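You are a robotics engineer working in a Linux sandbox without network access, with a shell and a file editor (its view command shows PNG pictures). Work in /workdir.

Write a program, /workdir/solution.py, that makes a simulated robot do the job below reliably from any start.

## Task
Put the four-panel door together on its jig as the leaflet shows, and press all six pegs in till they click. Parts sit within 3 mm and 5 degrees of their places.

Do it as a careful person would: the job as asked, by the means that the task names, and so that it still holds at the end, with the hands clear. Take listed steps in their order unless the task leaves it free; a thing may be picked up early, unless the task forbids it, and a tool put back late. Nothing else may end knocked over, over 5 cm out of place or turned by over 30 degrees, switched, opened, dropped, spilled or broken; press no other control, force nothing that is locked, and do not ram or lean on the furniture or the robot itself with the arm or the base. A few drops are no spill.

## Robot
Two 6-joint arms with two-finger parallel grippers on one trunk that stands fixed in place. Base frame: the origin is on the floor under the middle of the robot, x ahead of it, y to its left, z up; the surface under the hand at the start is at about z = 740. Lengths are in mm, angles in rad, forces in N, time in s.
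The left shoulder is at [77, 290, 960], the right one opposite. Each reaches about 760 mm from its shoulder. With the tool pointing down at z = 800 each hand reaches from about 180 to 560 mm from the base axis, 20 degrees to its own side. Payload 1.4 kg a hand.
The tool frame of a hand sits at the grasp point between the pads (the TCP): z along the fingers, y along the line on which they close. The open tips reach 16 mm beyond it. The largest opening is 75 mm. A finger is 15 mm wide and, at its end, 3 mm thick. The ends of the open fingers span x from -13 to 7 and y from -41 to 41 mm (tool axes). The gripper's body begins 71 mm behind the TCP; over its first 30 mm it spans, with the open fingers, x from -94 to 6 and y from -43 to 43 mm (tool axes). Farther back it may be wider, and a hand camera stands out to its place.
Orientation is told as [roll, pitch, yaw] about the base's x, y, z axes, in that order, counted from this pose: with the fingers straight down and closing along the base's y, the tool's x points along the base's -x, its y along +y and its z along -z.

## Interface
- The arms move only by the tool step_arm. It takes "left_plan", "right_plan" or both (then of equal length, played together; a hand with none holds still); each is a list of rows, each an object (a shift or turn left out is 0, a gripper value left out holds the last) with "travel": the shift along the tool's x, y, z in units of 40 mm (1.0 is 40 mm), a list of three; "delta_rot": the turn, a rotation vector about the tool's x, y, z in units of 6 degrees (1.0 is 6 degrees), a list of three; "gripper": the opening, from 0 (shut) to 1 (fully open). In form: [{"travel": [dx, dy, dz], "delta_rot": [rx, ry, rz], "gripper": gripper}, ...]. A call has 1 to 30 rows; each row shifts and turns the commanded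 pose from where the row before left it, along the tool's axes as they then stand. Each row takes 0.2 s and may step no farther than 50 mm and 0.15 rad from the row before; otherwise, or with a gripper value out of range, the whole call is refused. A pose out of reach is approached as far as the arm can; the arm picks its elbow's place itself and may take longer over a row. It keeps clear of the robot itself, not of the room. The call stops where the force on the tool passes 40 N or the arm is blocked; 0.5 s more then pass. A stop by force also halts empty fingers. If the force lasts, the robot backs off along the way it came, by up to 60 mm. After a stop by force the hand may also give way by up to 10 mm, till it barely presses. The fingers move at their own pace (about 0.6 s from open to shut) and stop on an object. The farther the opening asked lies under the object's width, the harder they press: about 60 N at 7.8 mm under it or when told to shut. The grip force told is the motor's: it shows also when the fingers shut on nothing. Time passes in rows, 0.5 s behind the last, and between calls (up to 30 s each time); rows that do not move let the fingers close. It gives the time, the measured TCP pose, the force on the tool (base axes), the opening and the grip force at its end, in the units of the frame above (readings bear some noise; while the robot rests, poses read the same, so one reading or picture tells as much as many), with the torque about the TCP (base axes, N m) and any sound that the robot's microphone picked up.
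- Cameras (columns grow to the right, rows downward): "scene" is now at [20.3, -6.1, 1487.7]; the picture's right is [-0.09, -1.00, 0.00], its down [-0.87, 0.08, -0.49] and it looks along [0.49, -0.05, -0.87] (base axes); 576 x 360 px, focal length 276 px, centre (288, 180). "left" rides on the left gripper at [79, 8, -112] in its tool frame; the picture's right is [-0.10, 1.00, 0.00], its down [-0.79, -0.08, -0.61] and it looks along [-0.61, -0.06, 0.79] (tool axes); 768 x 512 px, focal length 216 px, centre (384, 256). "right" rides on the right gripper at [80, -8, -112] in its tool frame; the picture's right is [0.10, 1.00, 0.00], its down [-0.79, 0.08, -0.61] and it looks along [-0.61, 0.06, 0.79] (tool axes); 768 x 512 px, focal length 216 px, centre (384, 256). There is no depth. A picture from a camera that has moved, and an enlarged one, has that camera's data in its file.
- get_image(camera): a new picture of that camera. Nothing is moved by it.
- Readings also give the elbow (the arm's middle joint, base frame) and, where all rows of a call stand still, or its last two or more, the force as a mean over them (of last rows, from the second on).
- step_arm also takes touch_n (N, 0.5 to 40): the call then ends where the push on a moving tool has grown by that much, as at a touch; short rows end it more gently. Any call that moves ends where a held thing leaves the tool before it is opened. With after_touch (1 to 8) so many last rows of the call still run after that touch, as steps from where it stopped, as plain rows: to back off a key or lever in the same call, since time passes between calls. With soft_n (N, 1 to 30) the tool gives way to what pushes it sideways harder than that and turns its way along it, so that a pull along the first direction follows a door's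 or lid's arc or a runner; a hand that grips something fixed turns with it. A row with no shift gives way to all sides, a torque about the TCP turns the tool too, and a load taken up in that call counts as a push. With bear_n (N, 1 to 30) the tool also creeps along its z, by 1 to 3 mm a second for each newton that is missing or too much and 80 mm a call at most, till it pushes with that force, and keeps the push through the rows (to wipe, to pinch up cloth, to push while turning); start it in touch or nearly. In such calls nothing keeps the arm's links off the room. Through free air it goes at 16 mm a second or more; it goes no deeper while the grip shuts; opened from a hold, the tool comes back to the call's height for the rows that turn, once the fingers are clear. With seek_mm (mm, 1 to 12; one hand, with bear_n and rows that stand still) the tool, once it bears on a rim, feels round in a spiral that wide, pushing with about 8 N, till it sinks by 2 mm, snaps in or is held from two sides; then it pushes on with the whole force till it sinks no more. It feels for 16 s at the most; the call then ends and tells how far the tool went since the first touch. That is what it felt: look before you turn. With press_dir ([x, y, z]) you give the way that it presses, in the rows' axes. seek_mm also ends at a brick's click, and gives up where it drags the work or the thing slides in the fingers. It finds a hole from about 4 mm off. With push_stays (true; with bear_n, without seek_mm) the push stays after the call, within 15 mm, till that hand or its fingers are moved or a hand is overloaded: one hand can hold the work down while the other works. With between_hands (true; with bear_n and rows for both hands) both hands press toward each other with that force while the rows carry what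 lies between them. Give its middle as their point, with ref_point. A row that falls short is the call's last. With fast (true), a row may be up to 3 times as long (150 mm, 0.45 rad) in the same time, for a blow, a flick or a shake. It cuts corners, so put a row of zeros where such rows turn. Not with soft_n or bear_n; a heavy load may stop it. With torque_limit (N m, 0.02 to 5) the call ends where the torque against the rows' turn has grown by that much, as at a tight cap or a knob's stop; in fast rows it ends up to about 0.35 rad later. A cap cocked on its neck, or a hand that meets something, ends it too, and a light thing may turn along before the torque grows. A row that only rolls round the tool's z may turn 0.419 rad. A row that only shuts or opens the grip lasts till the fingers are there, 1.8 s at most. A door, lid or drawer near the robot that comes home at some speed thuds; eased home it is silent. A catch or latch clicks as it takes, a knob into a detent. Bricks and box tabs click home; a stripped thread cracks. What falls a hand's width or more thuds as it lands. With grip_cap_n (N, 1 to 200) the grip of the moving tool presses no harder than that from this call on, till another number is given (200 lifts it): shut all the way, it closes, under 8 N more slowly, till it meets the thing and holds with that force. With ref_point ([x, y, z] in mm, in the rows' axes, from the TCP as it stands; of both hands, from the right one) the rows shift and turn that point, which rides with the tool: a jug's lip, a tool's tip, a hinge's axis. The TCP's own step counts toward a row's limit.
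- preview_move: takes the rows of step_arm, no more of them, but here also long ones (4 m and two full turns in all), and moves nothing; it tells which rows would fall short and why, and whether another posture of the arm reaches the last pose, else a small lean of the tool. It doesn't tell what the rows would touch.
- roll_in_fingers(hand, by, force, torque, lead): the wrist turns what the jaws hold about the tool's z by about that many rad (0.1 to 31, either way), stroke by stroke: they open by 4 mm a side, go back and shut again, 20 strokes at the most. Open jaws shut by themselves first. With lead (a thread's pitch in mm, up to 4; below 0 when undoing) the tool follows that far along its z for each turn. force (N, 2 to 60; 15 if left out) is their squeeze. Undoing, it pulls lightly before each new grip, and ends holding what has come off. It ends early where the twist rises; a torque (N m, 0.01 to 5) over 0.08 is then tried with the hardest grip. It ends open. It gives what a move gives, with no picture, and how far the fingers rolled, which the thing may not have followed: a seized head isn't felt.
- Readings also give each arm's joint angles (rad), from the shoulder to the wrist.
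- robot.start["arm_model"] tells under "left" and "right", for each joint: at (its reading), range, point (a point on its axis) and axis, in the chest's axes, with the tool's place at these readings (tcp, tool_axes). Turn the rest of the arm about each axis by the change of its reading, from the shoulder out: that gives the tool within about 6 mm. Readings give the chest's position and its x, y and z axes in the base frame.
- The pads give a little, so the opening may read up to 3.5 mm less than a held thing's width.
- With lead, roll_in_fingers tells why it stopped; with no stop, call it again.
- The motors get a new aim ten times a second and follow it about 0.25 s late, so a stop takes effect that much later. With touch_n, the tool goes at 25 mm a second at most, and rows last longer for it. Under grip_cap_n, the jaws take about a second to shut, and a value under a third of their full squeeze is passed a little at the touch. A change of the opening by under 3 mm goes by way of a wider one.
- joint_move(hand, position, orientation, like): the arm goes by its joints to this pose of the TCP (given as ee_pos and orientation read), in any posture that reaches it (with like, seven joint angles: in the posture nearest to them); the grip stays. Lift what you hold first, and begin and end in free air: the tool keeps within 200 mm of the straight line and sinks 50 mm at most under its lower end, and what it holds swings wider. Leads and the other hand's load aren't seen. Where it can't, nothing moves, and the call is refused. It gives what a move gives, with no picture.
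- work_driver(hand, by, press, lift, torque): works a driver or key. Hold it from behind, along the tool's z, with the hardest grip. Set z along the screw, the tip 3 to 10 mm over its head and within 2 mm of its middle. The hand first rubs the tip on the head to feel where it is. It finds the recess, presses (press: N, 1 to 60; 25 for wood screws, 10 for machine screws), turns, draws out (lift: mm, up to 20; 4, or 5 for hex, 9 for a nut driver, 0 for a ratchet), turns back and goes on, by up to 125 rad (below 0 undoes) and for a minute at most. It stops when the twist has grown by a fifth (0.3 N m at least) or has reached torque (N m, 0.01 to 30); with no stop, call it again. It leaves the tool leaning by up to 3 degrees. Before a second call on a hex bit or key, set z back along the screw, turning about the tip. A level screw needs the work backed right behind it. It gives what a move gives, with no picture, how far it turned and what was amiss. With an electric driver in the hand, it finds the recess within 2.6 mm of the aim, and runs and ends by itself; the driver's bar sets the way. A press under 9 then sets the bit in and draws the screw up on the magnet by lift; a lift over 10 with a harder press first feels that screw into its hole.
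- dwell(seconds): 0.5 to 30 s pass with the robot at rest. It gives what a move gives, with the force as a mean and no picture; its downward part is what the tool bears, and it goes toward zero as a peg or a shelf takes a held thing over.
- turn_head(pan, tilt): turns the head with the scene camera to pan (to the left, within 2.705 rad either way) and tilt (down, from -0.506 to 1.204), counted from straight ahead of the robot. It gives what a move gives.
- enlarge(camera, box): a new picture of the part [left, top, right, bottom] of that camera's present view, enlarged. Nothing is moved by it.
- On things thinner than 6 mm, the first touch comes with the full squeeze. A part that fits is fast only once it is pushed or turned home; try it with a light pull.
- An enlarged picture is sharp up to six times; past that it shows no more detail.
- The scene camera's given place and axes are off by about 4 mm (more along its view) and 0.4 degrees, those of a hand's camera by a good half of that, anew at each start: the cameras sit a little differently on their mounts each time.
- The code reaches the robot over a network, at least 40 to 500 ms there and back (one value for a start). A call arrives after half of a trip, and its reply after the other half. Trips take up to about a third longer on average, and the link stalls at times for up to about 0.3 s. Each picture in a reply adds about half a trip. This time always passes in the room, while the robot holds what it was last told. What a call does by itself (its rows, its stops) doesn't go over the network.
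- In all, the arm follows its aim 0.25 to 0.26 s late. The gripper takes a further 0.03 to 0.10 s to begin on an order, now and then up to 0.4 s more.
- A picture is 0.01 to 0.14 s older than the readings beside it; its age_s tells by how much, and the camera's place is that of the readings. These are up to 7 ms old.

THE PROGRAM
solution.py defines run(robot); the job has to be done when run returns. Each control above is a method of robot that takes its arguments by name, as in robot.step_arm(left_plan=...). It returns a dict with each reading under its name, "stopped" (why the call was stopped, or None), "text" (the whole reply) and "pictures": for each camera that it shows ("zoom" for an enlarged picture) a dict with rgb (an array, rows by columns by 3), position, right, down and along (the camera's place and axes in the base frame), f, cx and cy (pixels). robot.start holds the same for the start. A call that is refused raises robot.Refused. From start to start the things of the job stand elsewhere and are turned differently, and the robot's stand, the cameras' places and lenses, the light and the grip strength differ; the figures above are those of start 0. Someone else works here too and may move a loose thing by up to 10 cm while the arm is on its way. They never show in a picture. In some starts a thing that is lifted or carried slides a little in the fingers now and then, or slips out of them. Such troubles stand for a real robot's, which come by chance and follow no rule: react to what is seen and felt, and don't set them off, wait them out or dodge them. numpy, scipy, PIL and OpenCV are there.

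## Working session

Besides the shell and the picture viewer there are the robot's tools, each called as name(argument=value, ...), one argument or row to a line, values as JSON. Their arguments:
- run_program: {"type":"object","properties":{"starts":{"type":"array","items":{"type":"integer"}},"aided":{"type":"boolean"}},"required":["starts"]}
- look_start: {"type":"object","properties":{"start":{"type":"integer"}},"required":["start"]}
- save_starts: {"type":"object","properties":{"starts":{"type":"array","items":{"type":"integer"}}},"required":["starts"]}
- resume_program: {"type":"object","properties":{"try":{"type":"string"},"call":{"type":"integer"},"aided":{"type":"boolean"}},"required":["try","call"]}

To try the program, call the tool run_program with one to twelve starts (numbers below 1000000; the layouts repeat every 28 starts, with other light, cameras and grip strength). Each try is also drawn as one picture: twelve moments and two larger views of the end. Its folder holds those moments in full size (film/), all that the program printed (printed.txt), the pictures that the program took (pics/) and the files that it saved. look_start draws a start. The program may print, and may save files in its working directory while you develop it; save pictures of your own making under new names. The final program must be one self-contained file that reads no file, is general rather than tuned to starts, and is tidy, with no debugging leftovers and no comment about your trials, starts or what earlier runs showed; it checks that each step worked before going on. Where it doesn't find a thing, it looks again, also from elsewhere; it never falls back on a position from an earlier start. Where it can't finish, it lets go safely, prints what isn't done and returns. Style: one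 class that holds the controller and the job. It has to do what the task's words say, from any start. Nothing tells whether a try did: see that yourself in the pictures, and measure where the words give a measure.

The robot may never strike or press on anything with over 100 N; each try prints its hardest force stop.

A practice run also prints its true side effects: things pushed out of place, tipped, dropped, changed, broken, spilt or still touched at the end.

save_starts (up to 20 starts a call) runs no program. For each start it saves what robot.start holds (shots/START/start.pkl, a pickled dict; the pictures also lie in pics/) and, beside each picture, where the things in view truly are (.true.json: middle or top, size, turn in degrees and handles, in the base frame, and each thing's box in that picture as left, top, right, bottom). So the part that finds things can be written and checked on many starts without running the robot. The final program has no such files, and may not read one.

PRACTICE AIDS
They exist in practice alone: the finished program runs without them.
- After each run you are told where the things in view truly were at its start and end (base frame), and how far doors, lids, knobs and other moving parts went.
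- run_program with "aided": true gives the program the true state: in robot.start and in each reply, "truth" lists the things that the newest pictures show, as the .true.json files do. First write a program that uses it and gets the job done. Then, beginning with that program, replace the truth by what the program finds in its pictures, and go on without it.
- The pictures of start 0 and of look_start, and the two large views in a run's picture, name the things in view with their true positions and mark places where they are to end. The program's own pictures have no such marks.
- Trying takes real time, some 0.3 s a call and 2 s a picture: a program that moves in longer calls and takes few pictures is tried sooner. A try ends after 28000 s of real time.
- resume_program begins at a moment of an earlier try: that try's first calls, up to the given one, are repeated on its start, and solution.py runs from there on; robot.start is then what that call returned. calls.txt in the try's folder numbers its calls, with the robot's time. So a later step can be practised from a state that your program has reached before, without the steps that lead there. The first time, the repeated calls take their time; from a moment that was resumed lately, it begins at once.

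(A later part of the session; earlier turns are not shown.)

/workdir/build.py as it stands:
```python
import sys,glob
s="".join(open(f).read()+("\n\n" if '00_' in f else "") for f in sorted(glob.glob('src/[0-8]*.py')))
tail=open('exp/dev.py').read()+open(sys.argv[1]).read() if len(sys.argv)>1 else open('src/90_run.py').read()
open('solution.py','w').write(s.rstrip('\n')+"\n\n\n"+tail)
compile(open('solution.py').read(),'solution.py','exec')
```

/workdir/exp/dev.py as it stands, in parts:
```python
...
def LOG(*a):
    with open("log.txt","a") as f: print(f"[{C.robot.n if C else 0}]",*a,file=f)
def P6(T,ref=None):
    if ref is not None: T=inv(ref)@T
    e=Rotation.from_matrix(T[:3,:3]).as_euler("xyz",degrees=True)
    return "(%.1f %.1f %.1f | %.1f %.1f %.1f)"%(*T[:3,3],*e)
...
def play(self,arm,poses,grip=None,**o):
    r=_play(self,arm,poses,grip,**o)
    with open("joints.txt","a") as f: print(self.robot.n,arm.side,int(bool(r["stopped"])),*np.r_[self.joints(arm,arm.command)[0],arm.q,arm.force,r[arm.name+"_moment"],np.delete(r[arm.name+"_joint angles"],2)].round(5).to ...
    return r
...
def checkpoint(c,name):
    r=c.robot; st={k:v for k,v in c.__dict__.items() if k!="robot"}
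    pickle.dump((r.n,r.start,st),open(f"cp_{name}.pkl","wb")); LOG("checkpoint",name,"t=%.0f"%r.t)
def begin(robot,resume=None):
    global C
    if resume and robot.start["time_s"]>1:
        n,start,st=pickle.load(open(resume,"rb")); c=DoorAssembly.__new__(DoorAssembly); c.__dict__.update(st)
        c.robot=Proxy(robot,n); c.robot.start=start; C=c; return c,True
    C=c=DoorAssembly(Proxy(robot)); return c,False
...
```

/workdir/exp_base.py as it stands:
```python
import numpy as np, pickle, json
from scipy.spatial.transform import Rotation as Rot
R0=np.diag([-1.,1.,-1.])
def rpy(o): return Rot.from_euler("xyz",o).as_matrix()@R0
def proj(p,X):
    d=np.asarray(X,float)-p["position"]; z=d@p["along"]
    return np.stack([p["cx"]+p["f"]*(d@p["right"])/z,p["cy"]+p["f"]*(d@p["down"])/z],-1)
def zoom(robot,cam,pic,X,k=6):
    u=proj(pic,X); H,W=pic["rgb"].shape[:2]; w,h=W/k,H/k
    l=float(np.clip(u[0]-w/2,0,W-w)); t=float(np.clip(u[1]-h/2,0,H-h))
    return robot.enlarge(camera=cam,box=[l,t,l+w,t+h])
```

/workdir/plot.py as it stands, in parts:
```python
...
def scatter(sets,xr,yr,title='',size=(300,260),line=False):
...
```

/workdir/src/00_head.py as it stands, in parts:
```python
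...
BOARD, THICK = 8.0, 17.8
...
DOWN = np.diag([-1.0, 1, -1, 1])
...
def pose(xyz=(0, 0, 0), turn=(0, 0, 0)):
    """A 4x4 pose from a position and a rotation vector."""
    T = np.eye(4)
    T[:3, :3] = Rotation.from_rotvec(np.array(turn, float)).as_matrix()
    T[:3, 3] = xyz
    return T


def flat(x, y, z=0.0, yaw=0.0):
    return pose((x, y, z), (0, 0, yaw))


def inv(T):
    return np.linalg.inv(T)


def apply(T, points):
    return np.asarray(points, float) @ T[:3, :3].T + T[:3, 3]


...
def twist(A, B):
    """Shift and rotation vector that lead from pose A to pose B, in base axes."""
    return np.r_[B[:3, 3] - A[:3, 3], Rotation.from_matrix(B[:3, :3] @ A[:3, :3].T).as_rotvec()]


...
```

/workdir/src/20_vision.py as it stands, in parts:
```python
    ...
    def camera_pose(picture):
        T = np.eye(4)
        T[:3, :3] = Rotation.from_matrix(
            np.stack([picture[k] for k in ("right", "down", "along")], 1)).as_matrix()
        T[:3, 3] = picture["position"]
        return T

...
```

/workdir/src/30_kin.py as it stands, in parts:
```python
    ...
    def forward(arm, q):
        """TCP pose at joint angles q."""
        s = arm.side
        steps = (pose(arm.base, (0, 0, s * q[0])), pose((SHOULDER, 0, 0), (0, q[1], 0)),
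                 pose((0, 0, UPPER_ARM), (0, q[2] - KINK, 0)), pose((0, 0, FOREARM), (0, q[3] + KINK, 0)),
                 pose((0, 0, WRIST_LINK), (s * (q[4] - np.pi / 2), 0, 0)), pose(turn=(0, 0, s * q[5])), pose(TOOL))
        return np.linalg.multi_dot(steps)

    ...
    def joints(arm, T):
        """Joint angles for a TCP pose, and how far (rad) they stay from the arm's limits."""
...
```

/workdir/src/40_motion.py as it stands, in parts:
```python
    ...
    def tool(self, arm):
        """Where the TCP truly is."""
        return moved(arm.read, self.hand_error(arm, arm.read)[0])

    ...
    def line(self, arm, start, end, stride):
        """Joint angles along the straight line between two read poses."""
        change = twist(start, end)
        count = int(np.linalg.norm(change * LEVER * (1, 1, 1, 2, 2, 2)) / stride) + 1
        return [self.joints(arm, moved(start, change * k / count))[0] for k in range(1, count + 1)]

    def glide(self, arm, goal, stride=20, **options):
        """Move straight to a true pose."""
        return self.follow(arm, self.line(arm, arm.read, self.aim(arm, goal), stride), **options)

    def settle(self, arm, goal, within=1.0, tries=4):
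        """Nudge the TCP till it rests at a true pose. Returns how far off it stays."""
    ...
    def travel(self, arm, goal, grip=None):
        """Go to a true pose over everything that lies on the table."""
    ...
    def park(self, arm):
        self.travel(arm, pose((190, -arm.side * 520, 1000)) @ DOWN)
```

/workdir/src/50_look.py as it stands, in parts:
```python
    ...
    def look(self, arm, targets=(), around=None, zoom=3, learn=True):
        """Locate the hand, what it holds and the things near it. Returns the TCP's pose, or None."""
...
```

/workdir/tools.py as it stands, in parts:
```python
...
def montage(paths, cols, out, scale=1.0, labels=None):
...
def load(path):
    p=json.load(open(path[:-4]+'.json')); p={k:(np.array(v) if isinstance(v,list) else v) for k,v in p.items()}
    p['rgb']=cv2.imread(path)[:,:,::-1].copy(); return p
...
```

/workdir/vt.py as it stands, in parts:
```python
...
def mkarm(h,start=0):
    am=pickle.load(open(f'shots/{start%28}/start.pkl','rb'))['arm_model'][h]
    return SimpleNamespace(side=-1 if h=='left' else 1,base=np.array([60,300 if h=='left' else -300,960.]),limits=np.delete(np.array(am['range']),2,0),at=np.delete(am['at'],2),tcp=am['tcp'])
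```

```bash
cd /workdir && grep -v "look left" runs/012_start0/log.txt; cat > t7.py <<'EOF'
from vt import *
import sys
np.set_printoptions(precision=3,suppress=True,linewidth=200)
D=np.vstack([np.loadtxt(f) for f in sys.argv[1:]]); D=D[D[:,2]==0]
X=[];Y=[]
for r in D:
    a=mkarm('left' if r[1]<0 else 'right'); qc,q,F,M=r[3:9],r[9:15],r[15:18],r[18:21]
    T=V.forward(a,q); J=np.array([twist(T,V.forward(a,q+d)) for d in np.eye(6)*1e-4]).T*1e4
    X.append(-J.T@np.r_[F/1000,M]); Y.append(qc-q)
X,Y=np.array(X),np.array(Y)
for j in range(6):
    A=np.c_[X[:,j],np.ones(len(X))]; k,res=np.linalg.lstsq(A,Y[:,j],rcond=None)[:2]
    print(j,'K',round(1/k[0],1),'off',k[1].round(4),'rms',np.sqrt(res/len(X)),'range',Y[:,j].min().round(3),Y[:,j].max().round(3))
print((D[:,9:15]-D[:,21:27]).mean(0),(D[:,9:15]-D[:,21:27]).std(0))
EOF
python3 t7.py runs/012_start0/joints.txt
```

```text
[34] down in jig (-79.0 -1.4 8.1 | 0.1 0.3 0.5) tip [-2.2 -0.8 16.7] read (-81.0 -3.1 6.6 | 0.3 0.5 0.2) [-2.6  1.8  0.6]
[36] in groove in jig (-72.3 -4.7 10.1 | 1.0 1.2 -0.1) tip [ 4.6 -4.9 17.4] read (-72.0 -3.7 8.8 | 1.1 1.3 -0.1) [-3.6 -1.1  4.5]
[38] -2 in jig (-72.3 -4.1 10.8 | 1.1 1.7 -0.5) tip [ 4.6 -4.9 17.6] read (-71.7 -3.0 9.1 | 1.2 1.7 -0.5) [-4.6  1.   3.5]
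[40] -1 in jig (-72.3 -3.7 11.1 | 1.2 1.9 -0.8) tip [ 4.6 -4.9 17.7] read (-71.8 -2.5 9.0 | 1.3 1.9 -0.8) [-5.9  0.7  4.6]
[42] 0 in jig (-72.4 -3.4 10.7 | 1.1 1.6 -1.0) tip [ 4.5 -5.  17.5] read (-71.4 -2.4 9.3 | 1.1 1.6 -1.1) [-3.1 -1.8  4.9]
[44] 1 in jig (-72.4 -3.1 10.6 | 0.9 1.6 -1.2) tip [ 4.5 -4.9 17.5] read (-71.4 -2.2 9.4 | 1.0 1.5 -1.2) [-3.  -2.   4.8]
[46] 2 in jig (-72.6 -3.1 10.4 | 0.8 1.3 -1.2) tip [ 4.3 -4.9 17.7] read (-71.3 -2.3 9.2 | 0.8 1.3 -1.1) [-2.1 -1.7  5.1]
[48] 3 in jig (-72.3 -3.2 10.6 | 0.7 1.5 -1.2) tip [ 4.6 -4.9 17.6] read (-71.4 -1.7 8.8 | 0.9 1.5 -1.2) [-5.2 -0.1  3.8]
[50] 4 in jig (-72.2 -3.1 10.6 | 0.5 1.5 -1.2) tip [ 4.7 -4.7 17.6] read (-71.2 -1.7 9.2 | 0.7 1.5 -1.2) [-3.7 -0.7  4.2]
[52] 5 in jig (-72.2 -3.0 10.7 | 0.4 1.6 -1.2) tip [ 4.7 -4.7 17.6] read (-71.2 -1.6 9.3 | 0.5 1.5 -1.2) [-4.9  0.6  3.8]
[54] in in jig (-72.1 -2.9 13.2 | 1.4 3.6 -1.2) tip [ 5.  -4.7 17.4] read (-70.3 -1.3 11.6 | 1.6 3.4 -1.1) [-6.8  0.4  6.4]
[54] checkpoint c t=61
[56] 4 in jig (-72.0 -2.3 8.5 | 1.2 1.0 -1.9) tip [ 4.8 -5.  16.1] read (-70.4 -0.6 6.7 | 1.3 0.9 -1.8) [-7.   0.1  6.1]
[58] 8 in jig (-72.0 -1.9 11.6 | 0.1 2.4 -2.1) tip [ 5.  -4.7 17.3] read (-70.0 0.2 9.8 | 0.3 2.3 -1.9) [-7.6  1.2  4.5]
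[60] 12 in jig (-72.0 -0.9 13.1 | 0.1 3.3 -2.6) tip [ 5.  -4.4 17.6] read (-69.8 1.5 11.1 | 0.2 3.2 -2.4) [-9.3  0.8  2.8]
[62] 0 in jig (-72.3 -2.1 14.4 | 0.6 4.3 -1.6) tip [ 4.9 -4.3 17.6] read (-69.6 -0.9 13.0 | 0.7 4.1 -1.3) [-4.6 -0.3  3.8]
[64] -4 in jig (-72.4 -3.1 14.0 | 1.1 4.0 -0.8) tip [ 4.7 -4.4 17.6] read (-69.7 -2.0 12.4 | 1.2 3.7 -0.6) [-4.6  0.   5.5]
[66] -8 in jig (-72.4 -3.5 13.7 | 1.6 3.8 -0.5) tip [ 4.7 -4.4 17.6] read (-70.0 -3.0 12.3 | 1.7 3.6 -0.4) [-3.7  0.6  6.1]
[68] -12 in jig (-72.5 -4.2 14.6 | 2.3 4.4 0.0) tip [ 4.7 -4.6 17.7] read (-69.6 -4.2 13.0 | 2.3 4.2 0.1) [-4.1 -0.3  4.6]
[70] 0 in jig (-72.1 -2.5 11.5 | 1.5 2.1 -1.4) tip [ 4.9 -4.6 17.7] read (-69.0 -1.4 10.8 | 1.5 1.8 -1.2) [-3.7 -2.4  4.1]
[72] 0.04 in jig (-72.2 -4.9 13.5 | 1.5 2.8 0.6) tip [ 4.8 -4.3 18.7] read (-69.5 -4.0 11.9 | 1.5 2.6 0.8) [-4.7 -1.   4.1]
[74] 0.08 in jig (-72.6 -7.5 12.5 | 1.4 2.7 2.6) tip [ 4.4 -4.3 17.8] read (-70.0 -6.4 10.4 | 1.5 2.5 2.8) [-7.   1.8  3.5]
[76] -0.04 in jig (-71.8 -0.3 13.0 | 1.1 3.1 -3.0) tip [ 5.2 -4.4 17.8] read (-68.7 -0.0 12.1 | 1.1 2.9 -2.9) [-0.9 -2.9  3.2]
[78] -0.08 in jig (-71.0 2.8 13.0 | 1.2 3.1 -5.3) tip [ 5.7 -4.5 17.8] read (-68.2 3.2 12.0 | 1.2 2.9 -5.2) [-1.8 -2.4  4.3]
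[80] 0 in jig (-71.8 -2.2 13.5 | 0.8 3.5 -1.5) tip [ 5.3 -4.3 17.8] read (-68.8 -1.7 12.1 | 0.8 3.2 -1.3) [-2.9 -2.2  5.9]
[80] checkpoint d t=98
0 K 80.0 off 0.0018 rms [0.004] range -0.03 0.004
1 K -434.3 off 0.0222 rms [0.012] range -0.009 0.033
2 K 158.3 off 0.0057 rms [0.012] range -0.019 0.038
3 K 133.1 off -0.0624 rms [0.03] range -0.132 0.008
4 K 19.1 off 0.0015 rms [0.011] range -0.003 0.045
5 K 25.2 off -0.0003 rms [0.007] range -0.015 0.016
[ 0.    -0.001  0.001  0.    -0.     0.   ] [0.001 0.002 0.003 0.002 0.001 0.001]
```

```bash
cd /workdir && cat >> t7.py <<'EOF'
np.set_printoptions(precision=2)
for x,y,r in zip(X,Y,D): print(x,(y*1000).round(0),r[15:21])
EOF
python3 t7.py runs/012_start0/joints.txt | tail -24; grep -h "" runs/010_start0/printed.txt | tail -36 | head -32
```

```text
[-0.09 -0.26 -0.88 -0.7  -0.01  0.1 ] [  4.  21. -19.   8.   6.   5.] [-2.6   1.8   0.6   0.01 -0.06  0.  ]
[-1.5   2.08  0.78 -0.1   0.29 -0.1 ] [-15.  30. -13. -23.  -3. -15.] [-3.6  -1.1   4.5  -0.01 -0.35  0.06]
[-0.98  1.22 -0.17 -0.64  0.15  0.02] [-16.  31.  -4. -49.   0. -10.] [-4.6   1.    3.5  -0.03 -0.34  0.03]
[-1.48  1.67 -0.09 -0.75  0.27 -0.01] [-17.  26.  12. -54.   1.  -6.] [-5.9   0.7   4.6  -0.04 -0.42  0.05]
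[-1.74  2.51  1.23  0.19  0.37 -0.03] [-17.  12.  14. -53.   7.  -2.] [-3.1  -1.8   4.9  -0.06 -0.42 -0.06]
[-1.76  2.53  1.3   0.26  0.33 -0.06] [-18.  16.   2. -40.   8.   1.] [-3.   -2.    4.8  -0.04 -0.47 -0.03]
[-1.36  2.7   1.48  0.33  0.21 -0.04] [-19.  16.   3. -38.  12.   1.] [-2.1  -1.7   5.1   0.   -0.41 -0.03]
[-1.66  1.46  0.03 -0.52  0.33  0.02] [-20.  17.   8. -41.  13.   1.] [-5.2  -0.1   3.8  -0.04 -0.42 -0.02]
[-1.48  1.93  0.63 -0.14  0.25  0.04] [-21.  11.   7. -38.  17.   0.] [-3.7  -0.7   4.2  -0.01 -0.42 -0.06]
[-1.33  1.41 -0.05 -0.59  0.25  0.1 ] [-21.   6.  10. -40.  21.  -2.] [-4.9   0.6   3.8  -0.04 -0.39 -0.07]
[-1.95  2.45  0.23 -0.91  0.51  0.05] [-24.  33.  -1. -90.  27.  -8.] [-6.8   0.4   6.4  -0.09 -0.37 -0.03]
[-2.1   2.34  0.19 -0.84  0.55  0.  ] [-26.  17.  12. -75.  31.  -4.] [-7.    0.1   6.1  -0.11 -0.44  0.  ]
[-1.88  1.23 -0.69 -1.32  0.48  0.13] [-27.  33. -14. -60.  29.  -1.] [-7.6   1.2   4.5  -0.03 -0.34 -0.05]
[-2.59  0.2  -1.46 -1.64  0.68  0.17] [-30.  26.   5. -71.  43.   3.] [-9.3   0.8   2.8  -0.02 -0.35 -0.1 ]
[-1.58  1.44  0.12 -0.64  0.41  0.05] [-14.  33.  -0. -88.  45.  13.] [-4.6  -0.3   3.8  -0.01 -0.26 -0.05]
[-1.42  2.36  0.63 -0.56  0.31  0.03] [ -11.   28.    8. -101.   40.    4.] [-4.6   0.    5.5  -0.02 -0.4  -0.01]
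[-0.86  2.75  0.92 -0.47  0.24 -0.02] [  -9.   26.   10. -108.   35.    5.] [-3.7   0.6   6.1  -0.11 -0.36  0.04]
[-1.19  2.17  0.75 -0.33  0.46 -0.23] [  -7.   13.   38. -132.   27.   -1.] [-4.1  -0.3   4.6  -0.25 -0.4   0.2 ]
[-2.09  1.99  0.83 -0.13  0.55 -0.11] [-21.  -3.  15. -79.  24.  -6.] [-3.7  -2.4   4.1   0.   -0.34  0.02]
[-1.89  1.71  0.4  -0.54  0.49  0.01] [-21.  20.  17. -85.  25.  13.] [-4.7  -1.    4.1  -0.02 -0.33 -0.03]
[-1.55  0.78 -0.64 -1.4   0.38  0.21] [-20.  13.  25. -88.  28.  16.] [-7.    1.8   3.5  -0.05 -0.31 -0.09]
[-1.47  1.95  1.23  0.41  0.39 -0.12] [-19.  -9.  32. -83.  14. -13.] [-0.9  -2.9   3.2   0.   -0.27 -0.01]
[-1.53  2.37  1.29  0.21  0.44 -0.1 ] [-19.  -4.  21. -76.  14. -11.] [-1.8  -2.4   4.3  -0.06 -0.32 -0.01]
[-1.85  2.99  1.42 -0.05  0.53 -0.03] [-16.  22.  12. -78.  33.  14.] [-2.9  -2.2   5.9  -0.03 -0.35 -0.06]
[450.  60. 755.] [452.   57.4 767.5] [-0.4  1.1  4.6] None
[450.  60. 749.] [452.   57.1 767.3] [0.2 0.2 7.2] None
[450.  60. 743.] [452.2  57.7 766.8] [-1.4  1.2  9.4] None
[450.  60. 737.] [452.   57.2 766.3] [-2.8  1.2 13.3] None
[450.  60. 731.] [452.1  57.4 765.9] [-3.7  2.6 15.3] None
[450.  60. 725.] [452.2  57.2 765.4] [-5.6  2.9 17.4] None
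[450.  60. 719.] [452.1  57.1 765.1] [-5.3  3.1 19.2] None
[450.  60. 713.] [452.   57.1 764.6] [-7.3  3.6 22.4] None
[450.  60. 707.] [452.3  57.5 764.2] [-7.9  4.2 25.4] None
[450.  60. 701.] [452.4  57.  763.6] [-8.9  4.1 29.1] None
time_s: 156.6
left_ee_pos: [497.6, 56.3, 798.8]
left_orientation: [-0.012, -0.302, 0.005]
left_wrist_force: [-0.2, 0.4, -0.6]
left_moment: [0.0, -0.02, 0.02]
left_gripper_width: 0.2
left_grip_force: 45.9
left_joint angles: [0.511, 0.935, 0.0, 1.175, 0.759, 1.709, 0.497]
left_elbow: [263.4, 185.9, 11
[497.6  56.3 798.8] [-0.2  0.  -0.3]
[497.6  56.3 798.8] [ 0.1 -0.2  0.3]
[495.8  57.3 801. ] [-0.1  0.1  0.1]
[505.6  56.3 807.8] [508.8  52.5 816.8] [-2.7  1.4  0. ] None
[513.6  56.3 807.8] [515.3  53.6 815.1] [-2.3  1.5  0.9] None
[521.6  56.3 807.8] [524.1  53.9 815.5] [-3.1  1.4 -0.4] None
[529.6  56.3 807.8] [533.   54.  815.9] [-3.1  0.7 -0.4] None
[537.6  56.3 807.8] [541.7  54.3 816.7] [ 0.  -0.2 -0.1] None
[545.6  56.3 807.8] [549.   55.  816.2] [-3.4  1.6  0. ] None
[553.6  56.3 807.8] [556.9  54.2 815.7] [-4.7  1.4 -0.2] None
[561.6  56.3 807.8] [558.9  57.3 806.3] [-2.   1.6  0. ] None
[569.6  56.3 807.8] [560.8  56.5 809.5] [-0.8 -0.4  0.2] None
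[577.6  56.3 807.8] [562.2  57.1 811.3] [-0.7  0.   0.2] None
```

```bash
cd /workdir && cat > exp/e4.py <<'EOF'
def run(robot):
    c,_=begin(robot,"/workdir/runs/011_start0/cp_a.pkl"); a=c.arms["left"]; J=c.jig.pose; part=a.held
    # pose with tenon tip centre at (x,y)
    goal=lambda x,y,yaw,z=-2: J@flat(x,y,BOARD+z,np.radians(yaw))@flat(-76.7,0)@inv(a.grasp)
    def st(tag,look=True):
        if look: c.look(a,learn=False)
        LOG(tag,"in jig",P6(part.pose,J),"tip",apply(inv(J)@part.pose,[76.7,0,9]),"read",P6(c.tool(a)@a.grasp,J),a.force,((c.joints(a,a.command)[0]-a.q)*1000).round().tolist())
    c.glide(a,goal(-6,3,9,3)); c.settle(a,goal(-6,3,9,3)); c.look(a); st("yawed",False)
    c.glide(a,goal(-5,3,9),5,free=False); st("down")
    c.glide(a,goal(7,3,9),4,free=False); st("corner in")
    c.glide(a,goal(8,-6,9),3,free=False); st("wall")
    c.glide(a,goal(11,-6,3),3,free=False); st("half")
    c.glide(a,goal(14,-5,0),3,free=False); st("straight")
    c.glide(a,goal(20,-1,0),3,free=False); st("in")
    c.glide(a,goal(30,0,0),3,free=False); st("home")
    checkpoint(c,"c")
    for y in (15,-15):
        c.glide(a,goal(18,y,0),4,free=False); st(y)
    for yaw in (8,-8,0):
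        c.glide(a,goal(22,0,yaw),4,free=False); st(yaw)
    checkpoint(c,"d")
EOF
python3 build.py exp/e4.py
```

```text
(no output)
```

resume_program(
  try="011_start0",
  call=32,
)

```text
start 0: the program ran to its end; ended at 79 s after 30 calls; force stops 0; side effects: pd rail1 is still touched; picture: runs/013_start0/film.png
truly, at the start (base frame, mm): end rail middle [548.0, 275.0, 749.0], turned -92.0 degrees; lock rail middle [536.0, 481.0, 749.0], turned 36.0 degrees; end rail middle [492.0, 341.0, 749.0], turned -97.0 degrees; short muntin middle [692.0, -32.0, 749.0], turned 122.0 degrees; raised panel middle [233.0, -219.0, 749.0], turned 17.0 degrees; raised panel middle [598.0, -354.0, 749.0], turned -12.0 degrees; short muntin middle [457.0, -273.0, 749.0], turned -28.0 degrees; raised panel middle [303.0, -329.0, 749.0], turned 56.0 degrees; raised panel middle [614.0, -509.0, 749.0], turned 23.0 degrees; loose door stile middle [511.0, 199.0, 749.0], turned 180.0 degrees; walnut peg middle [406.0, -194.0, 761.0], turned -90.0 degrees; walnut peg middle [442.0, -194.0, 761.0], turned -90.0 degrees; walnut peg middle [478.0, -194.0, 761.0], turned -90.0 degrees; walnut peg middle [514.0, -194.0, 761.0], turned -90.0 degrees; door jig middle [497.0, 0.0, 756.0], turned -90.0 degrees
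truly, at the end (base frame, mm): end rail middle [548.0, 275.0, 749.0], turned -92.0 degrees; lock rail middle [484.0, -2.0, 762.0], turned 89.0 degrees; end rail middle [492.0, 341.0, 749.0], turned -97.0 degrees; raised panel middle [233.0, -219.0, 749.0], turned 17.0 degrees; raised panel middle [598.0, -354.0, 749.0], turned -12.0 degrees; short muntin middle [457.0, -273.0, 749.0], turned -28.0 degrees; raised panel middle [303.0, -329.0, 749.0], turned 56.0 degrees; raised panel middle [614.0, -509.0, 749.0], turned 23.0 degrees; loose door stile middle [511.0, 199.0, 749.0], turned 180.0 degrees; walnut peg middle [406.0, -194.0, 761.0], turned -90.0 degrees; walnut peg middle [442.0, -194.0, 761.0], turned -90.0 degrees; walnut peg middle [478.0, -194.0, 761.0], turned -90.0 degrees; walnut peg middle [514.0, -194.0, 761.0], turned -90.0 degrees; walnut peg middle [550.0, -194.0, 761.0], turned -90.0 degrees; walnut peg middle [586.0, -194.0, 761.0], turned -90.0 degrees; door jig middle [497.0, 0.0, 756.0], turned -90.0 degrees
```

```bash
cd /workdir && grep -v "look left" runs/013_start0/log.txt
```

```text
[38] yawed in jig (-78.4 -11.8 15.0 | -0.8 0.2 9.0) tip [-2.7  0.4 23.7] read (-78.4 -11.8 15.0 | -0.8 0.2 9.0) [ 1.  -1.5  3.9] [1.0, 20.0, 12.0, 8.0, -2.0, -3.0]
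[40] down in jig (-78.7 -11.7 12.6 | -0.6 -1.3 8.9) tip [-3.2  0.3 23.3] read (-79.3 -11.3 11.7 | -0.5 -1.2 8.9) [-0.7  0.3  3.5] [2.0, 30.0, 19.0, 4.0, 2.0, -2.0]
[42] corner in in jig (-78.9 -11.1 13.7 | 0.7 -0.3 8.4) tip [-3.   0.  23.1] read (-78.5 -10.2 12.8 | 0.7 -0.1 8.5) [-5.2  0.6  3.8] [-16.0, 43.0, -11.0, -10.0, -10.0, -11.0]
[44] wall in jig (-77.0 -13.1 7.2 | 1.2 1.3 8.7) tip [-1.  -1.7 14.4] read (-76.6 -12.8 7.1 | 1.1 1.3 8.9) [-2.   1.6  1.8] [-4.0, 33.0, -13.0, -10.0, -6.0, 3.0]
[46] half in jig (-72.5 -10.1 8.2 | 0.5 -0.0 3.2) tip [ 4.1 -6.  17.2] read (-72.1 -9.7 8.6 | 0.5 -0.0 3.3) [-1.2 -1.9  3.2] [-8.0, -5.0, 22.0, -28.0, -5.0, -14.0]
[48] straight in jig (-72.0 -6.2 10.0 | 0.4 1.2 -0.1) tip [ 4.8 -6.4 17.3] read (-72.1 -5.6 9.1 | 0.3 1.3 -0.1) [-3.3  1.   3.9] [-11.0, 24.0, 3.0, -27.0, -4.0, -15.0]
[50] in in jig (-72.1 -4.9 11.5 | 0.5 2.2 -1.0) tip [ 4.9 -6.3 17.5] read (-71.4 -3.8 10.4 | 0.4 2.3 -0.9) [-6.6  1.8  4.5] [-17.0, 33.0, 2.0, -47.0, 12.0, -7.0]
[52] home in jig (-72.2 -3.8 12.8 | 0.9 3.3 -1.8) tip [ 4.8 -6.4 17.4] read (-70.4 -2.5 11.8 | 0.9 3.0 -1.5) [-6.9  0.1  5.3] [-24.0, 37.0, 1.0, -78.0, 28.0, -6.0]
[52] checkpoint c t=60
[54] 15 in jig (-71.6 -1.3 9.8 | -1.0 0.9 -3.0) tip [ 5.1 -5.1 17.6] read (-70.6 0.7 9.6 | -1.0 0.8 -2.6) [-0.9 -3.2  2.3] [-30.0, 5.0, 8.0, -2.0, 28.0, 7.0]
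[56] -15 in jig (-72.4 -4.3 12.3 | 2.0 2.8 0.1) tip [ 4.7 -4.6 17.6] read (-73.2 -6.6 11.8 | 1.9 2.7 -0.0) [-6.5  3.6  3.2] [3.0, 35.0, 3.0, -58.0, 5.0, 3.0]
[58] 8 in jig (-72.8 -13.0 12.6 | 1.2 3.0 6.5) tip [ 3.7 -4.5 17.6] read (-71.1 -11.6 12.0 | 1.1 2.9 6.9) [-7.2  2.   4. ] [-14.0, 34.0, 6.0, -61.0, 25.0, 9.0]
[60] -8 in jig (-70.5 7.1 11.8 | 0.1 2.6 -8.8) tip [ 5.7 -4.6 17.4] read (-69.2 8.0 11.5 | 0.1 2.5 -8.5) [-2.5 -1.   3.8] [-18.0, -1.0, 30.0, -64.0, 4.0, -15.0]
[62] 0 in jig (-72.2 -1.6 12.7 | 0.4 3.1 -1.4) tip [ 4.8 -3.5 17.6] read (-71.0 -0.7 11.5 | 0.4 3.1 -1.0) [-6.8  2.8  5.4] [-7.0, 33.0, 6.0, -51.0, 29.0, 9.0]
[62] checkpoint d t=78
```

```bash
cd /workdir && cat plot.py; cat > t8.py <<'EOF'
import pickle,numpy as np
from plot import *
from tools import *
ims=[]
for tag in('step','pulse'):
  for j in range(4):
    xs=[];ys=[]
    for s in (0,1):
        L=pickle.load(open(f'runs/009_start{s}/log.pkl','rb'))
        xs.append([(l[2][0][j]-l[1][j])*1e3 for l in L if l[0]==tag]); ys.append([(l[3][j]-l[1][j])*1e3 for l in L if l[0]==tag])
    im=np.full((380,380,3),255,np.uint8); P=lambda x,y:(int(190+x*5),int(190-y*5))
    for v in range(-30,31,10): cv2.line(im,P(v,-38),P(v,38),(220,220,220)); cv2.line(im,P(-38,v),P(38,v),(220,220,220))
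    for x,y,c in zip(xs,ys,((0,0,255),(255,0,0))):
        for a,b in zip(x,y): cv2.circle(im,P(a,b),2,c,-1)
    cv2.putText(im,f'{tag} j{j+1}',(5,15),0,.5,(0,0,0)); ims.append(im)
montage(ims,4,'tmp/m.png')
EOF
python3 t8.py
```

```text
import numpy as np, cv2
def scatter(sets,xr,yr,title='',size=(300,260),line=False):
    im=np.full((size[1],size[0],3),255,np.uint8)
    f=lambda x,y:(int((x-xr[0])/(xr[1]-xr[0])*size[0]),int((yr[1]-y)/(yr[1]-yr[0])*size[1]))
    for r,ax in((xr,0),(yr,1)):
        st=10**np.floor(np.log10((r[1]-r[0])/2.5))
        for v in np.arange(np.ceil(r[0]/st),r[1]/st)*st:
            p,q=(f(v,yr[0]),f(v,yr[1])) if ax==0 else (f(xr[0],v),f(xr[1],v))
            cv2.line(im,p,q,(120,)*3 if abs(v)<1e-9 else (225,)*3,1)
    cols=[(255,0,0),(0,0,255),(0,160,0),(0,160,200),(160,0,160),(0,0,0)]
    for k,(x,y) in enumerate(sets):
        P=[f(a,b) for a,b in zip(x,y)]
        for p in P: cv2.circle(im,p,2,cols[k%6],-1)
        if line: cv2.polylines(im,[np.array(P,np.int32)],False,cols[k%6])
    cv2.putText(im,title,(4,12),0,.45,(0,0,0),1); cv2.rectangle(im,(0,0),(size[0]-1,size[1]-1),(0,0,0))
    return im
```

View /workdir/tmp/m.png

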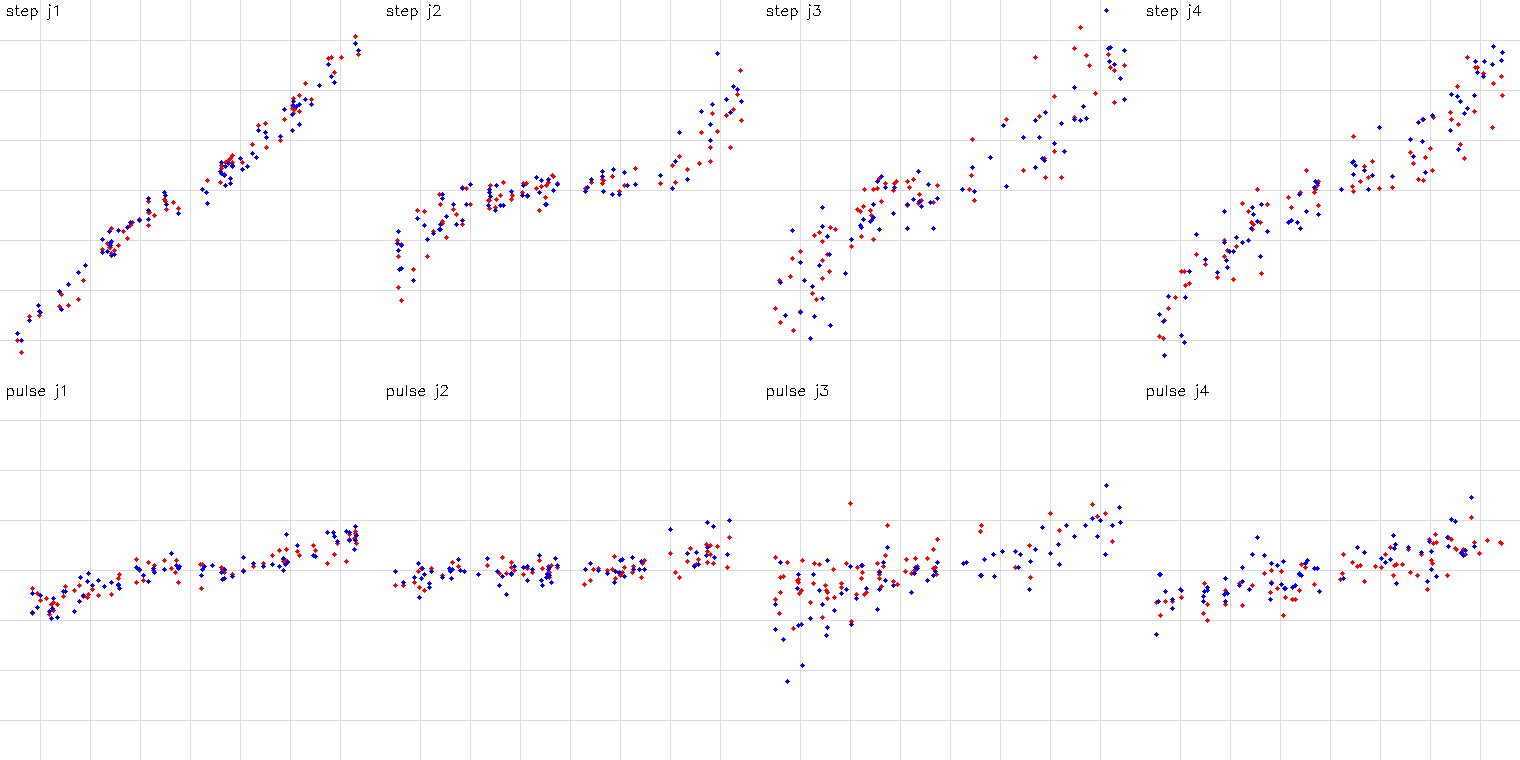

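```bash
cd /workdir && python3 - <<'EOF'
import pickle,numpy as np
np.set_printoptions(precision=1,suppress=True,linewidth=200)
for s in (0,1):
    L=pickle.load(open(f'runs/009_start{s}/log.pkl','rb'))
    E=np.array([(l[2][-1]-l[3])*1e3 for l in L if l[0]=='approach'])
    print(E[:8].mean(0),E[:8].std(0),E[9:].mean(0),E[9:].std(0))
    S=[l for l in L if l[0]=='step']
    X=np.array([(l[2][0]-l[1])*1e3 for l in S]); Y=np.array([(l[3]-l[1])*1e3 for l in S])
    for j,b in enumerate((5,18,10,9,8,6)):
        dz=np.sign(X[:,j])*np.maximum(abs(X[:,j])-b,0); r=Y[:,j]-dz
        prev=np.r_[0,(X-Y)[:-1,j]]
        A=np.c_[np.delete(X,j,1),np.sign(X[:,j]),prev,np.ones(len(X))]; k=np.linalg.lstsq(A,r,rcond=None)[0]
        print(j,r.std().round(1),(r-A@k).std().round(1),k.round(2).tolist())
EOF
```

```text
[ -5.    3.    8.6   9.1 -10.   -7.5] [1.1 2.7 4.9 3.8 2.  2.7] [  3.8 -11.2  -6.9  -8.1   6.6   8.6] [1.4 3.2 3.1 1.4 1.1 3.7]
0 2.2 1.7 [0.0, -0.03, -0.0, -0.02, 0.0, 1.2, 0.06, -0.01]
1 3.1 3.0 [0.01, 0.02, 0.01, 0.02, -0.01, 0.25, 0.0, 0.81]
2 5.4 5.1 [0.01, -0.03, 0.01, -0.05, 0.01, 0.97, -0.08, 1.97]
3 4.5 4.4 [0.01, -0.01, -0.02, 0.0, -0.03, -0.19, -0.05, -0.73]
4 2.6 2.3 [-0.01, -0.01, -0.01, -0.0, 0.02, -0.04, -0.14, 0.16]
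5 2.3 1.9 [-0.02, 0.0, -0.01, -0.03, 0.0, -0.44, -0.15, -0.13]
[-5.6  3.5  8.9  5.9 -8.  -6.8] [1.5 4.1 4.7 2.6 1.2 1.8] [  4.  -13.8  -0.9 -11.8   6.6   5.5] [1.  4.2 3.4 3.  1.9 2.5]
0 1.9 1.8 [0.0, 0.01, -0.0, -0.01, 0.0, 0.16, 0.03, -0.04]
1 3.5 3.1 [-0.01, -0.03, 0.03, -0.01, -0.02, 0.91, 0.03, 1.9]
2 5.4 4.9 [0.04, -0.06, -0.01, 0.05, 0.01, 0.96, 0.04, 0.53]
3 4.4 3.7 [-0.03, 0.04, -0.01, -0.05, -0.03, 1.37, -0.04, 0.17]
4 2.2 1.8 [0.02, 0.02, 0.01, 0.02, 0.01, 0.15, -0.12, -0.07]
5 2.5 2.3 [-0.01, 0.0, 0.0, -0.02, 0.01, -0.63, -0.14, 0.33]
```

```bash
cd /workdir && python3 - <<'EOF'
from vt import *
np.set_printoptions(precision=2,suppress=True,linewidth=200)
a=mkarm('left')
D=np.vstack([np.loadtxt(f'runs/{r}_start0/joints.txt') for r in('013','012')])
for r in D[:24]:
    d=twist(V.forward(a,r[21:27]),V.forward(a,r[9:15])); print(int(r[0]),r[21:27].round(3).tolist(),((r[9:15]-r[21:27])*1e3).round(1),d[:3],d[3:]*1e3)
M,log=pickle.load(open(glob.glob('runs/010*/log.pkl')[0],'rb'))
for tag,p,read,cmd,F in log:
    d=twist(read@M,V.camera_pose(p)); print(tag,d[:3],d[3:]*1e3)
EOF
```

```text
33 [0.693, 0.972, 1.196, 0.74, 1.822, 0.967] [ 0.3 -0.6  0.3 -1.3 -1.  -1.3] [ 0.06 -0.4   0.26] [-1.33 -0.62 -1.74]
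34 [0.688, 0.967, 1.215, 0.721, 1.82, 0.965] [-0.2 -1.4  0.3 -0.3  0.4  1.8] [ 0.32 -0.09  0.63] [-1.18 -1.47  1.95]
35 [0.689, 0.937, 1.232, 0.714, 1.82, 0.967] [ 0.4  0.2 -0.2 -0.5  0.1 -1.4] [ 0.   -0.2  -0.01] [ 0.18 -0.49 -1.65]
36 [0.688, 0.944, 1.206, 0.719, 1.819, 0.967] [ 0.5  1.4 -2.7  3.1  0.   1.1] [-0.23 -0.18 -0.07] [0.77 1.35 0.47]
37 [0.688, 0.951, 1.22, 0.705, 1.819, 0.962] [ 0.4 -1.7  3.  -2.6  0.7  0.5] [-0.09 -0.03  0.11] [-0.44 -1.44  0.23]
39 [0.691, 0.953, 1.234, 0.686, 1.831, 0.963] [ 1.5 -2.1  3.7 -1.8 -0.3  0. ] [-0.81 -0.36  0.1 ] [-0.39 -0.03 -1.49]
41 [0.684, 0.991, 1.15, 0.77, 1.815, 0.949] [ 0.9 -0.7  1.9 -1.1 -0.4  0.9] [-0.5  -0.34 -0.1 ] [-0.6   0.27 -0.18]
43 [0.681, 1.049, 1.061, 0.831, 1.796, 0.951] [-0.2 -1.4  0.4 -0.1  1.3  0.2] [0.33 0.13 0.59] [ 0.24 -1.74  0.64]
45 [0.663, 1.026, 1.103, 0.777, 1.765, 0.834] [ 0.9 -0.8  0.9  0.3 -0.1  0.5] [-0.45 -0.29  0.17] [-0.06  0.32 -0.46]
47 [0.648, 1.028, 1.096, 0.789, 1.73, 0.763] [-0.2 -1.4  0.7  0.5 -0.1  0. ] [-0.01  0.11  0.49] [-0.21 -0.13  0.18]
49 [0.641, 1.044, 1.059, 0.826, 1.716, 0.742] [-1.4 -2.4  1.5 -1.  -1.8 -1.2] [0.4  0.24 0.8 ] [-2.28 -0.46 -0.17]
51 [0.632, 1.082, 0.976, 0.899, 1.7, 0.726] [ 0.4 -3.   4.6 -2.5  0.3 -0.8] [-0.32  0.07  0.29] [-0.08 -0.83 -1.13]
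53 [0.623, 1.011, 1.129, 0.764, 1.688, 0.7] [ 0.6 -3.4  3.4 -1.4  0.   0.7] [-0.29 -0.16  0.78] [-0.93 -1.08  0.1 ]
55 [0.648, 1.103, 0.935, 0.935, 1.719, 0.763] [-0.1 -0.9  0.9  1.9  1.   0.4] [-0.34  0.5   0.17] [1.86 0.99 0.66]
57 [0.649, 1.14, 0.86, 0.988, 1.723, 0.888] [ 0.6 -1.1  2.7 -0.1 -0.6  0.4] [-0.68  0.01 -0.13] [ 0.33  1.54 -0.24]
59 [0.606, 1.042, 1.058, 0.84, 1.66, 0.579] [ 0.3 -1.  -1.6  1.6  0.5  2.1] [ 0.18 -0.32  0.85] [-0.6  -0.94  1.77]
61 [0.623, 1.087, 0.965, 0.915, 1.682, 0.726] [ 1.2  1.5 -1.5  2.5  0.1  2.2] [-0.68 -0.31 -0.36] [1.06 2.   1.02]
33 [0.668, 0.93, 1.293, 0.632, 1.775, 0.789] [ 1.   1.  -1.   2.2 -0.7 -0.7] [-0.67 -0.19 -0.32] [ 1.14  2.16 -1.78]
35 [0.658, 0.983, 1.185, 0.707, 1.772, 0.77] [ 1.2 -1.7  0.4  2.9 -0.2  1.5] [-0.77 -0.24  0.64] [0.34 1.32 0.21]
37 [0.656, 0.988, 1.171, 0.723, 1.765, 0.761] [-0.5  0.3 -1.1  1.6 -0.5  0.1] [0.03 0.18 0.07] [0.07 0.96 0.5 ]
39 [0.654, 0.991, 1.162, 0.731, 1.763, 0.754] [ 0.7  0.2  2.7 -0.5  0.4  0.6] [-0.81  0.22 -0.81] [ 1.55  1.68 -0.09]
41 [0.653, 0.991, 1.164, 0.728, 1.759, 0.749] [-0.8 -1.4  2.7 -0.5 -1.6 -1. ] [-0.34  0.48 -0.05] [-0.36  1.62 -0.57]
43 [0.651, 0.988, 1.169, 0.724, 1.754, 0.745] [-0.  -1.6  3.7 -1.8  0.6  0.4] [-0.33  0.39 -0.18] [ 0.61 -0.05  0.58]
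45 [0.649, 0.986, 1.173, 0.719, 1.752, 0.745] [ 0.6  0.1  1.3  0.8 -1.5  0.9] [-0.85 -0.09 -0.44] [-0.07  2.66 -0.14]
down [0.1  0.02 0.18] [-0.05  0.73 -1.98]
down [ 0.13  0.11 -0.24] [ 0.77 -0.67 -0.51]
down [ 0.39  0.21 -0.02] [ 0.22  0.03 -0.75]
down [ 0.29  0.01 -0.12] [ 0.71  0.14 -0.95]
down [ 0.2   0.23 -0.04] [-0.45  0.29 -1.65]
down [0.4  0.03 0.06] [ 0.12  0.35 -1.58]
down [ 0.11 -0.15  0.11] [0.7  0.11 0.23]
touch [ 0.14 -0.06 -0.  ] [ 0.59 -0.33 -0.48]
fwd [ 0.16  0.14 -0.22] [ 0.43  0.73 -1.56]
fwd [ 0.29  0.07 -0.19] [0.34 0.41 0.28]
fwd [-0.02  0.21 -0.1 ] [ 0.65 -0.23 -1.03]
fwd [ 1.17 -0.25  2.03] [-4.48 -7.39 -0.92]
fwd [ 0.35  0.69 -0.1 ] [-0.95  0.07 -0.5 ]
fwd [ 0.15  0.29 -0.5 ] [-0.8   0.31  0.39]
fwd [ 0.15 -0.01 -0.2 ] [0.24 0.57 0.18]
```

```bash
cd /workdir && cat > exp/e5.py <<'EOF'
def run(robot):
    c,_=begin(robot); a=c.arms["left"]; c.park(c.arms["right"])
    s=int(os.getcwd().split("start")[-1])
    c.travel(a,pose((480,0,830),(0,-.35,0))@DOWN if s%2==0 else pose((400,200,830))@DOWN)
    q0=a.q.copy(); sg=np.array([1,1,-1,1,1,1])
    xs=np.r_[np.arange(0,54,3),np.tile(np.r_[np.arange(54,-54,-3),np.arange(-54,54,3)],2)]*1e-3
    for x in xs: c.play(a,[c.forward(a,q0+sg*x)])
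EOF
python3 build.py exp/e5.py
```

```text
(no output)
```

run_program(
  starts=[0,1],
)

```text
start 0: the program ran to its end; ended at 135 s after 164 calls; force stops 0; side effects: none; picture: runs/014_start0/film.png
truly, at the start (base frame, mm): end rail middle [548.0, 275.0, 749.0], turned -92.0 degrees; lock rail middle [536.0, 481.0, 749.0], turned 36.0 degrees; end rail middle [492.0, 341.0, 749.0], turned -97.0 degrees; short muntin middle [692.0, -32.0, 749.0], turned 122.0 degrees; raised panel middle [233.0, -219.0, 749.0], turned 17.0 degrees; raised panel middle [598.0, -354.0, 749.0], turned -12.0 degrees; short muntin middle [457.0, -273.0, 749.0], turned -28.0 degrees; raised panel middle [303.0, -329.0, 749.0], turned 56.0 degrees; raised panel middle [614.0, -509.0, 749.0], turned 23.0 degrees; loose door stile middle [511.0, 199.0, 749.0], turned 180.0 degrees; walnut peg middle [406.0, -194.0, 761.0], turned -90.0 degrees; walnut peg middle [442.0, -194.0, 761.0], turned -90.0 degrees; walnut peg middle [478.0, -194.0, 761.0], turned -90.0 degrees; walnut peg middle [514.0, -194.0, 761.0], turned -90.0 degrees; door jig middle [497.0, 0.0, 756.0], turned -90.0 degrees
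truly, at the end (base frame, mm): end rail middle [548.0, 275.0, 749.0], turned -92.0 degrees; lock rail middle [536.0, 481.0, 749.0], turned 36.0 degrees; end rail middle [492.0, 341.0, 749.0], turned -97.0 degrees; short muntin middle [692.0, -32.0, 749.0], turned 122.0 degrees; raised panel middle [233.0, -219.0, 749.0], turned 17.0 degrees; raised panel middle [598.0, -354.0, 749.0], turned -12.0 degrees; short muntin middle [457.0, -273.0, 749.0], turned -28.0 degrees; raised panel middle [303.0, -329.0, 749.0], turned 56.0 degrees; raised panel middle [614.0, -509.0, 749.0], turned 23.0 degrees; loose door stile middle [511.0, 199.0, 749.0], turned 180.0 degrees; walnut peg middle [406.0, -194.0, 761.0], turned -90.0 degrees; walnut peg middle [442.0, -194.0, 761.0], turned -90.0 degrees; walnut peg middle [478.0, -194.0, 761.0], turned -90.0 degrees; walnut peg middle [514.0, -194.0, 761.0], turned -90.0 degrees; door jig middle [497.0, 0.0, 756.0], turned -90.0 degrees; door leaflet middle [761.0, 267.0, 873.0], turned -91.0 degrees

start 1: the program ran to its end; ended at 203 s after 164 calls; force stops 0; side effects: none; picture: runs/014_start1/film.png
truly, at the start (base frame, mm): end rail middle [486.0, 219.0, 749.0], turned 81.0 degrees; lock rail middle [290.0, 337.0, 749.0], turned -123.0 degrees; end rail middle [568.0, 284.0, 749.0], turned 94.0 degrees; short muntin middle [422.0, -498.0, 749.0], turned -12.0 degrees; raised panel middle [502.0, -408.0, 749.0], turned -5.0 degrees; raised panel middle [622.0, -303.0, 749.0], turned 14.0 degrees; short muntin middle [671.0, -64.0, 749.0], turned 80.0 degrees; raised panel middle [353.0, -377.0, 749.0], turned -69.0 degrees; raised panel middle [656.0, -540.0, 749.0], turned 28.0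 degrees; loose door stile middle [511.0, 149.0, 749.0], turned 180.0 degrees; walnut peg middle [406.0, -244.0, 761.0], turned -90.0 degrees; walnut peg middle [442.0, -244.0, 761.0], turned -90.0 degrees; walnut peg middle [478.0, -244.0, 761.0], turned -90.0 degrees; walnut peg middle [514.0, -244.0, 761.0], turned -90.0 degrees; walnut peg middle [550.0, -244.0, 761.0], turned -90.0 degrees; walnut peg middle [586.0, -244.0, 761.0], turned -90.0 degrees
truly, at the end (base frame, mm): end rail middle [486.0, 219.0, 749.0], turned 81.0 degrees; lock rail middle [290.0, 337.0, 749.0], turned -123.0 degrees; end rail middle [568.0, 284.0, 749.0], turned 94.0 degrees; short muntin middle [422.0, -498.0, 749.0], turned -12.0 degrees; raised panel middle [502.0, -408.0, 749.0], turned -5.0 degrees; raised panel middle [622.0, -303.0, 749.0], turned 14.0 degrees; short muntin middle [671.0, -64.0, 749.0], turned 80.0 degrees; raised panel middle [353.0, -377.0, 749.0], turned -69.0 degrees; raised panel middle [656.0, -540.0, 749.0], turned 28.0 degrees; loose door stile middle [511.0, 149.0, 749.0], turned 180.0 degrees; walnut peg middle [406.0, -244.0, 761.0], turned -90.0 degrees; walnut peg middle [442.0, -244.0, 761.0], turned -90.0 degrees; walnut peg middle [478.0, -244.0, 761.0], turned -90.0 degrees; walnut peg middle [514.0, -244.0, 761.0], turned -90.0 degrees; walnut peg middle [550.0, -244.0, 761.0], turned -90.0 degrees; walnut peg middle [586.0, -244.0, 761.0], turned -90.0 degrees
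```

```bash
cd /workdir && cat > t8.py <<'EOF'
from plot import *
from tools import *
ims=[]
for s in (0,1):
    D=np.loadtxt(f'runs/014_start{s}/joints.txt')[-162:]
    for j in range(5):
        q=D[:,21+j]*1e3; c=D[:,3+j]*1e3; m=c[0]
        ims.append(scatter([(q[a:b]-m,(c-q)[a:b]) for a,b in((0,19),(18,55),(54,91),(90,127),(126,162))],(-55,55),(-35,35),f'j{j+1} lag vs q',(310,330),True))
montage(ims,5,'tmp/m.png')
EOF
python3 t8.py
```

```text
(no output)
```

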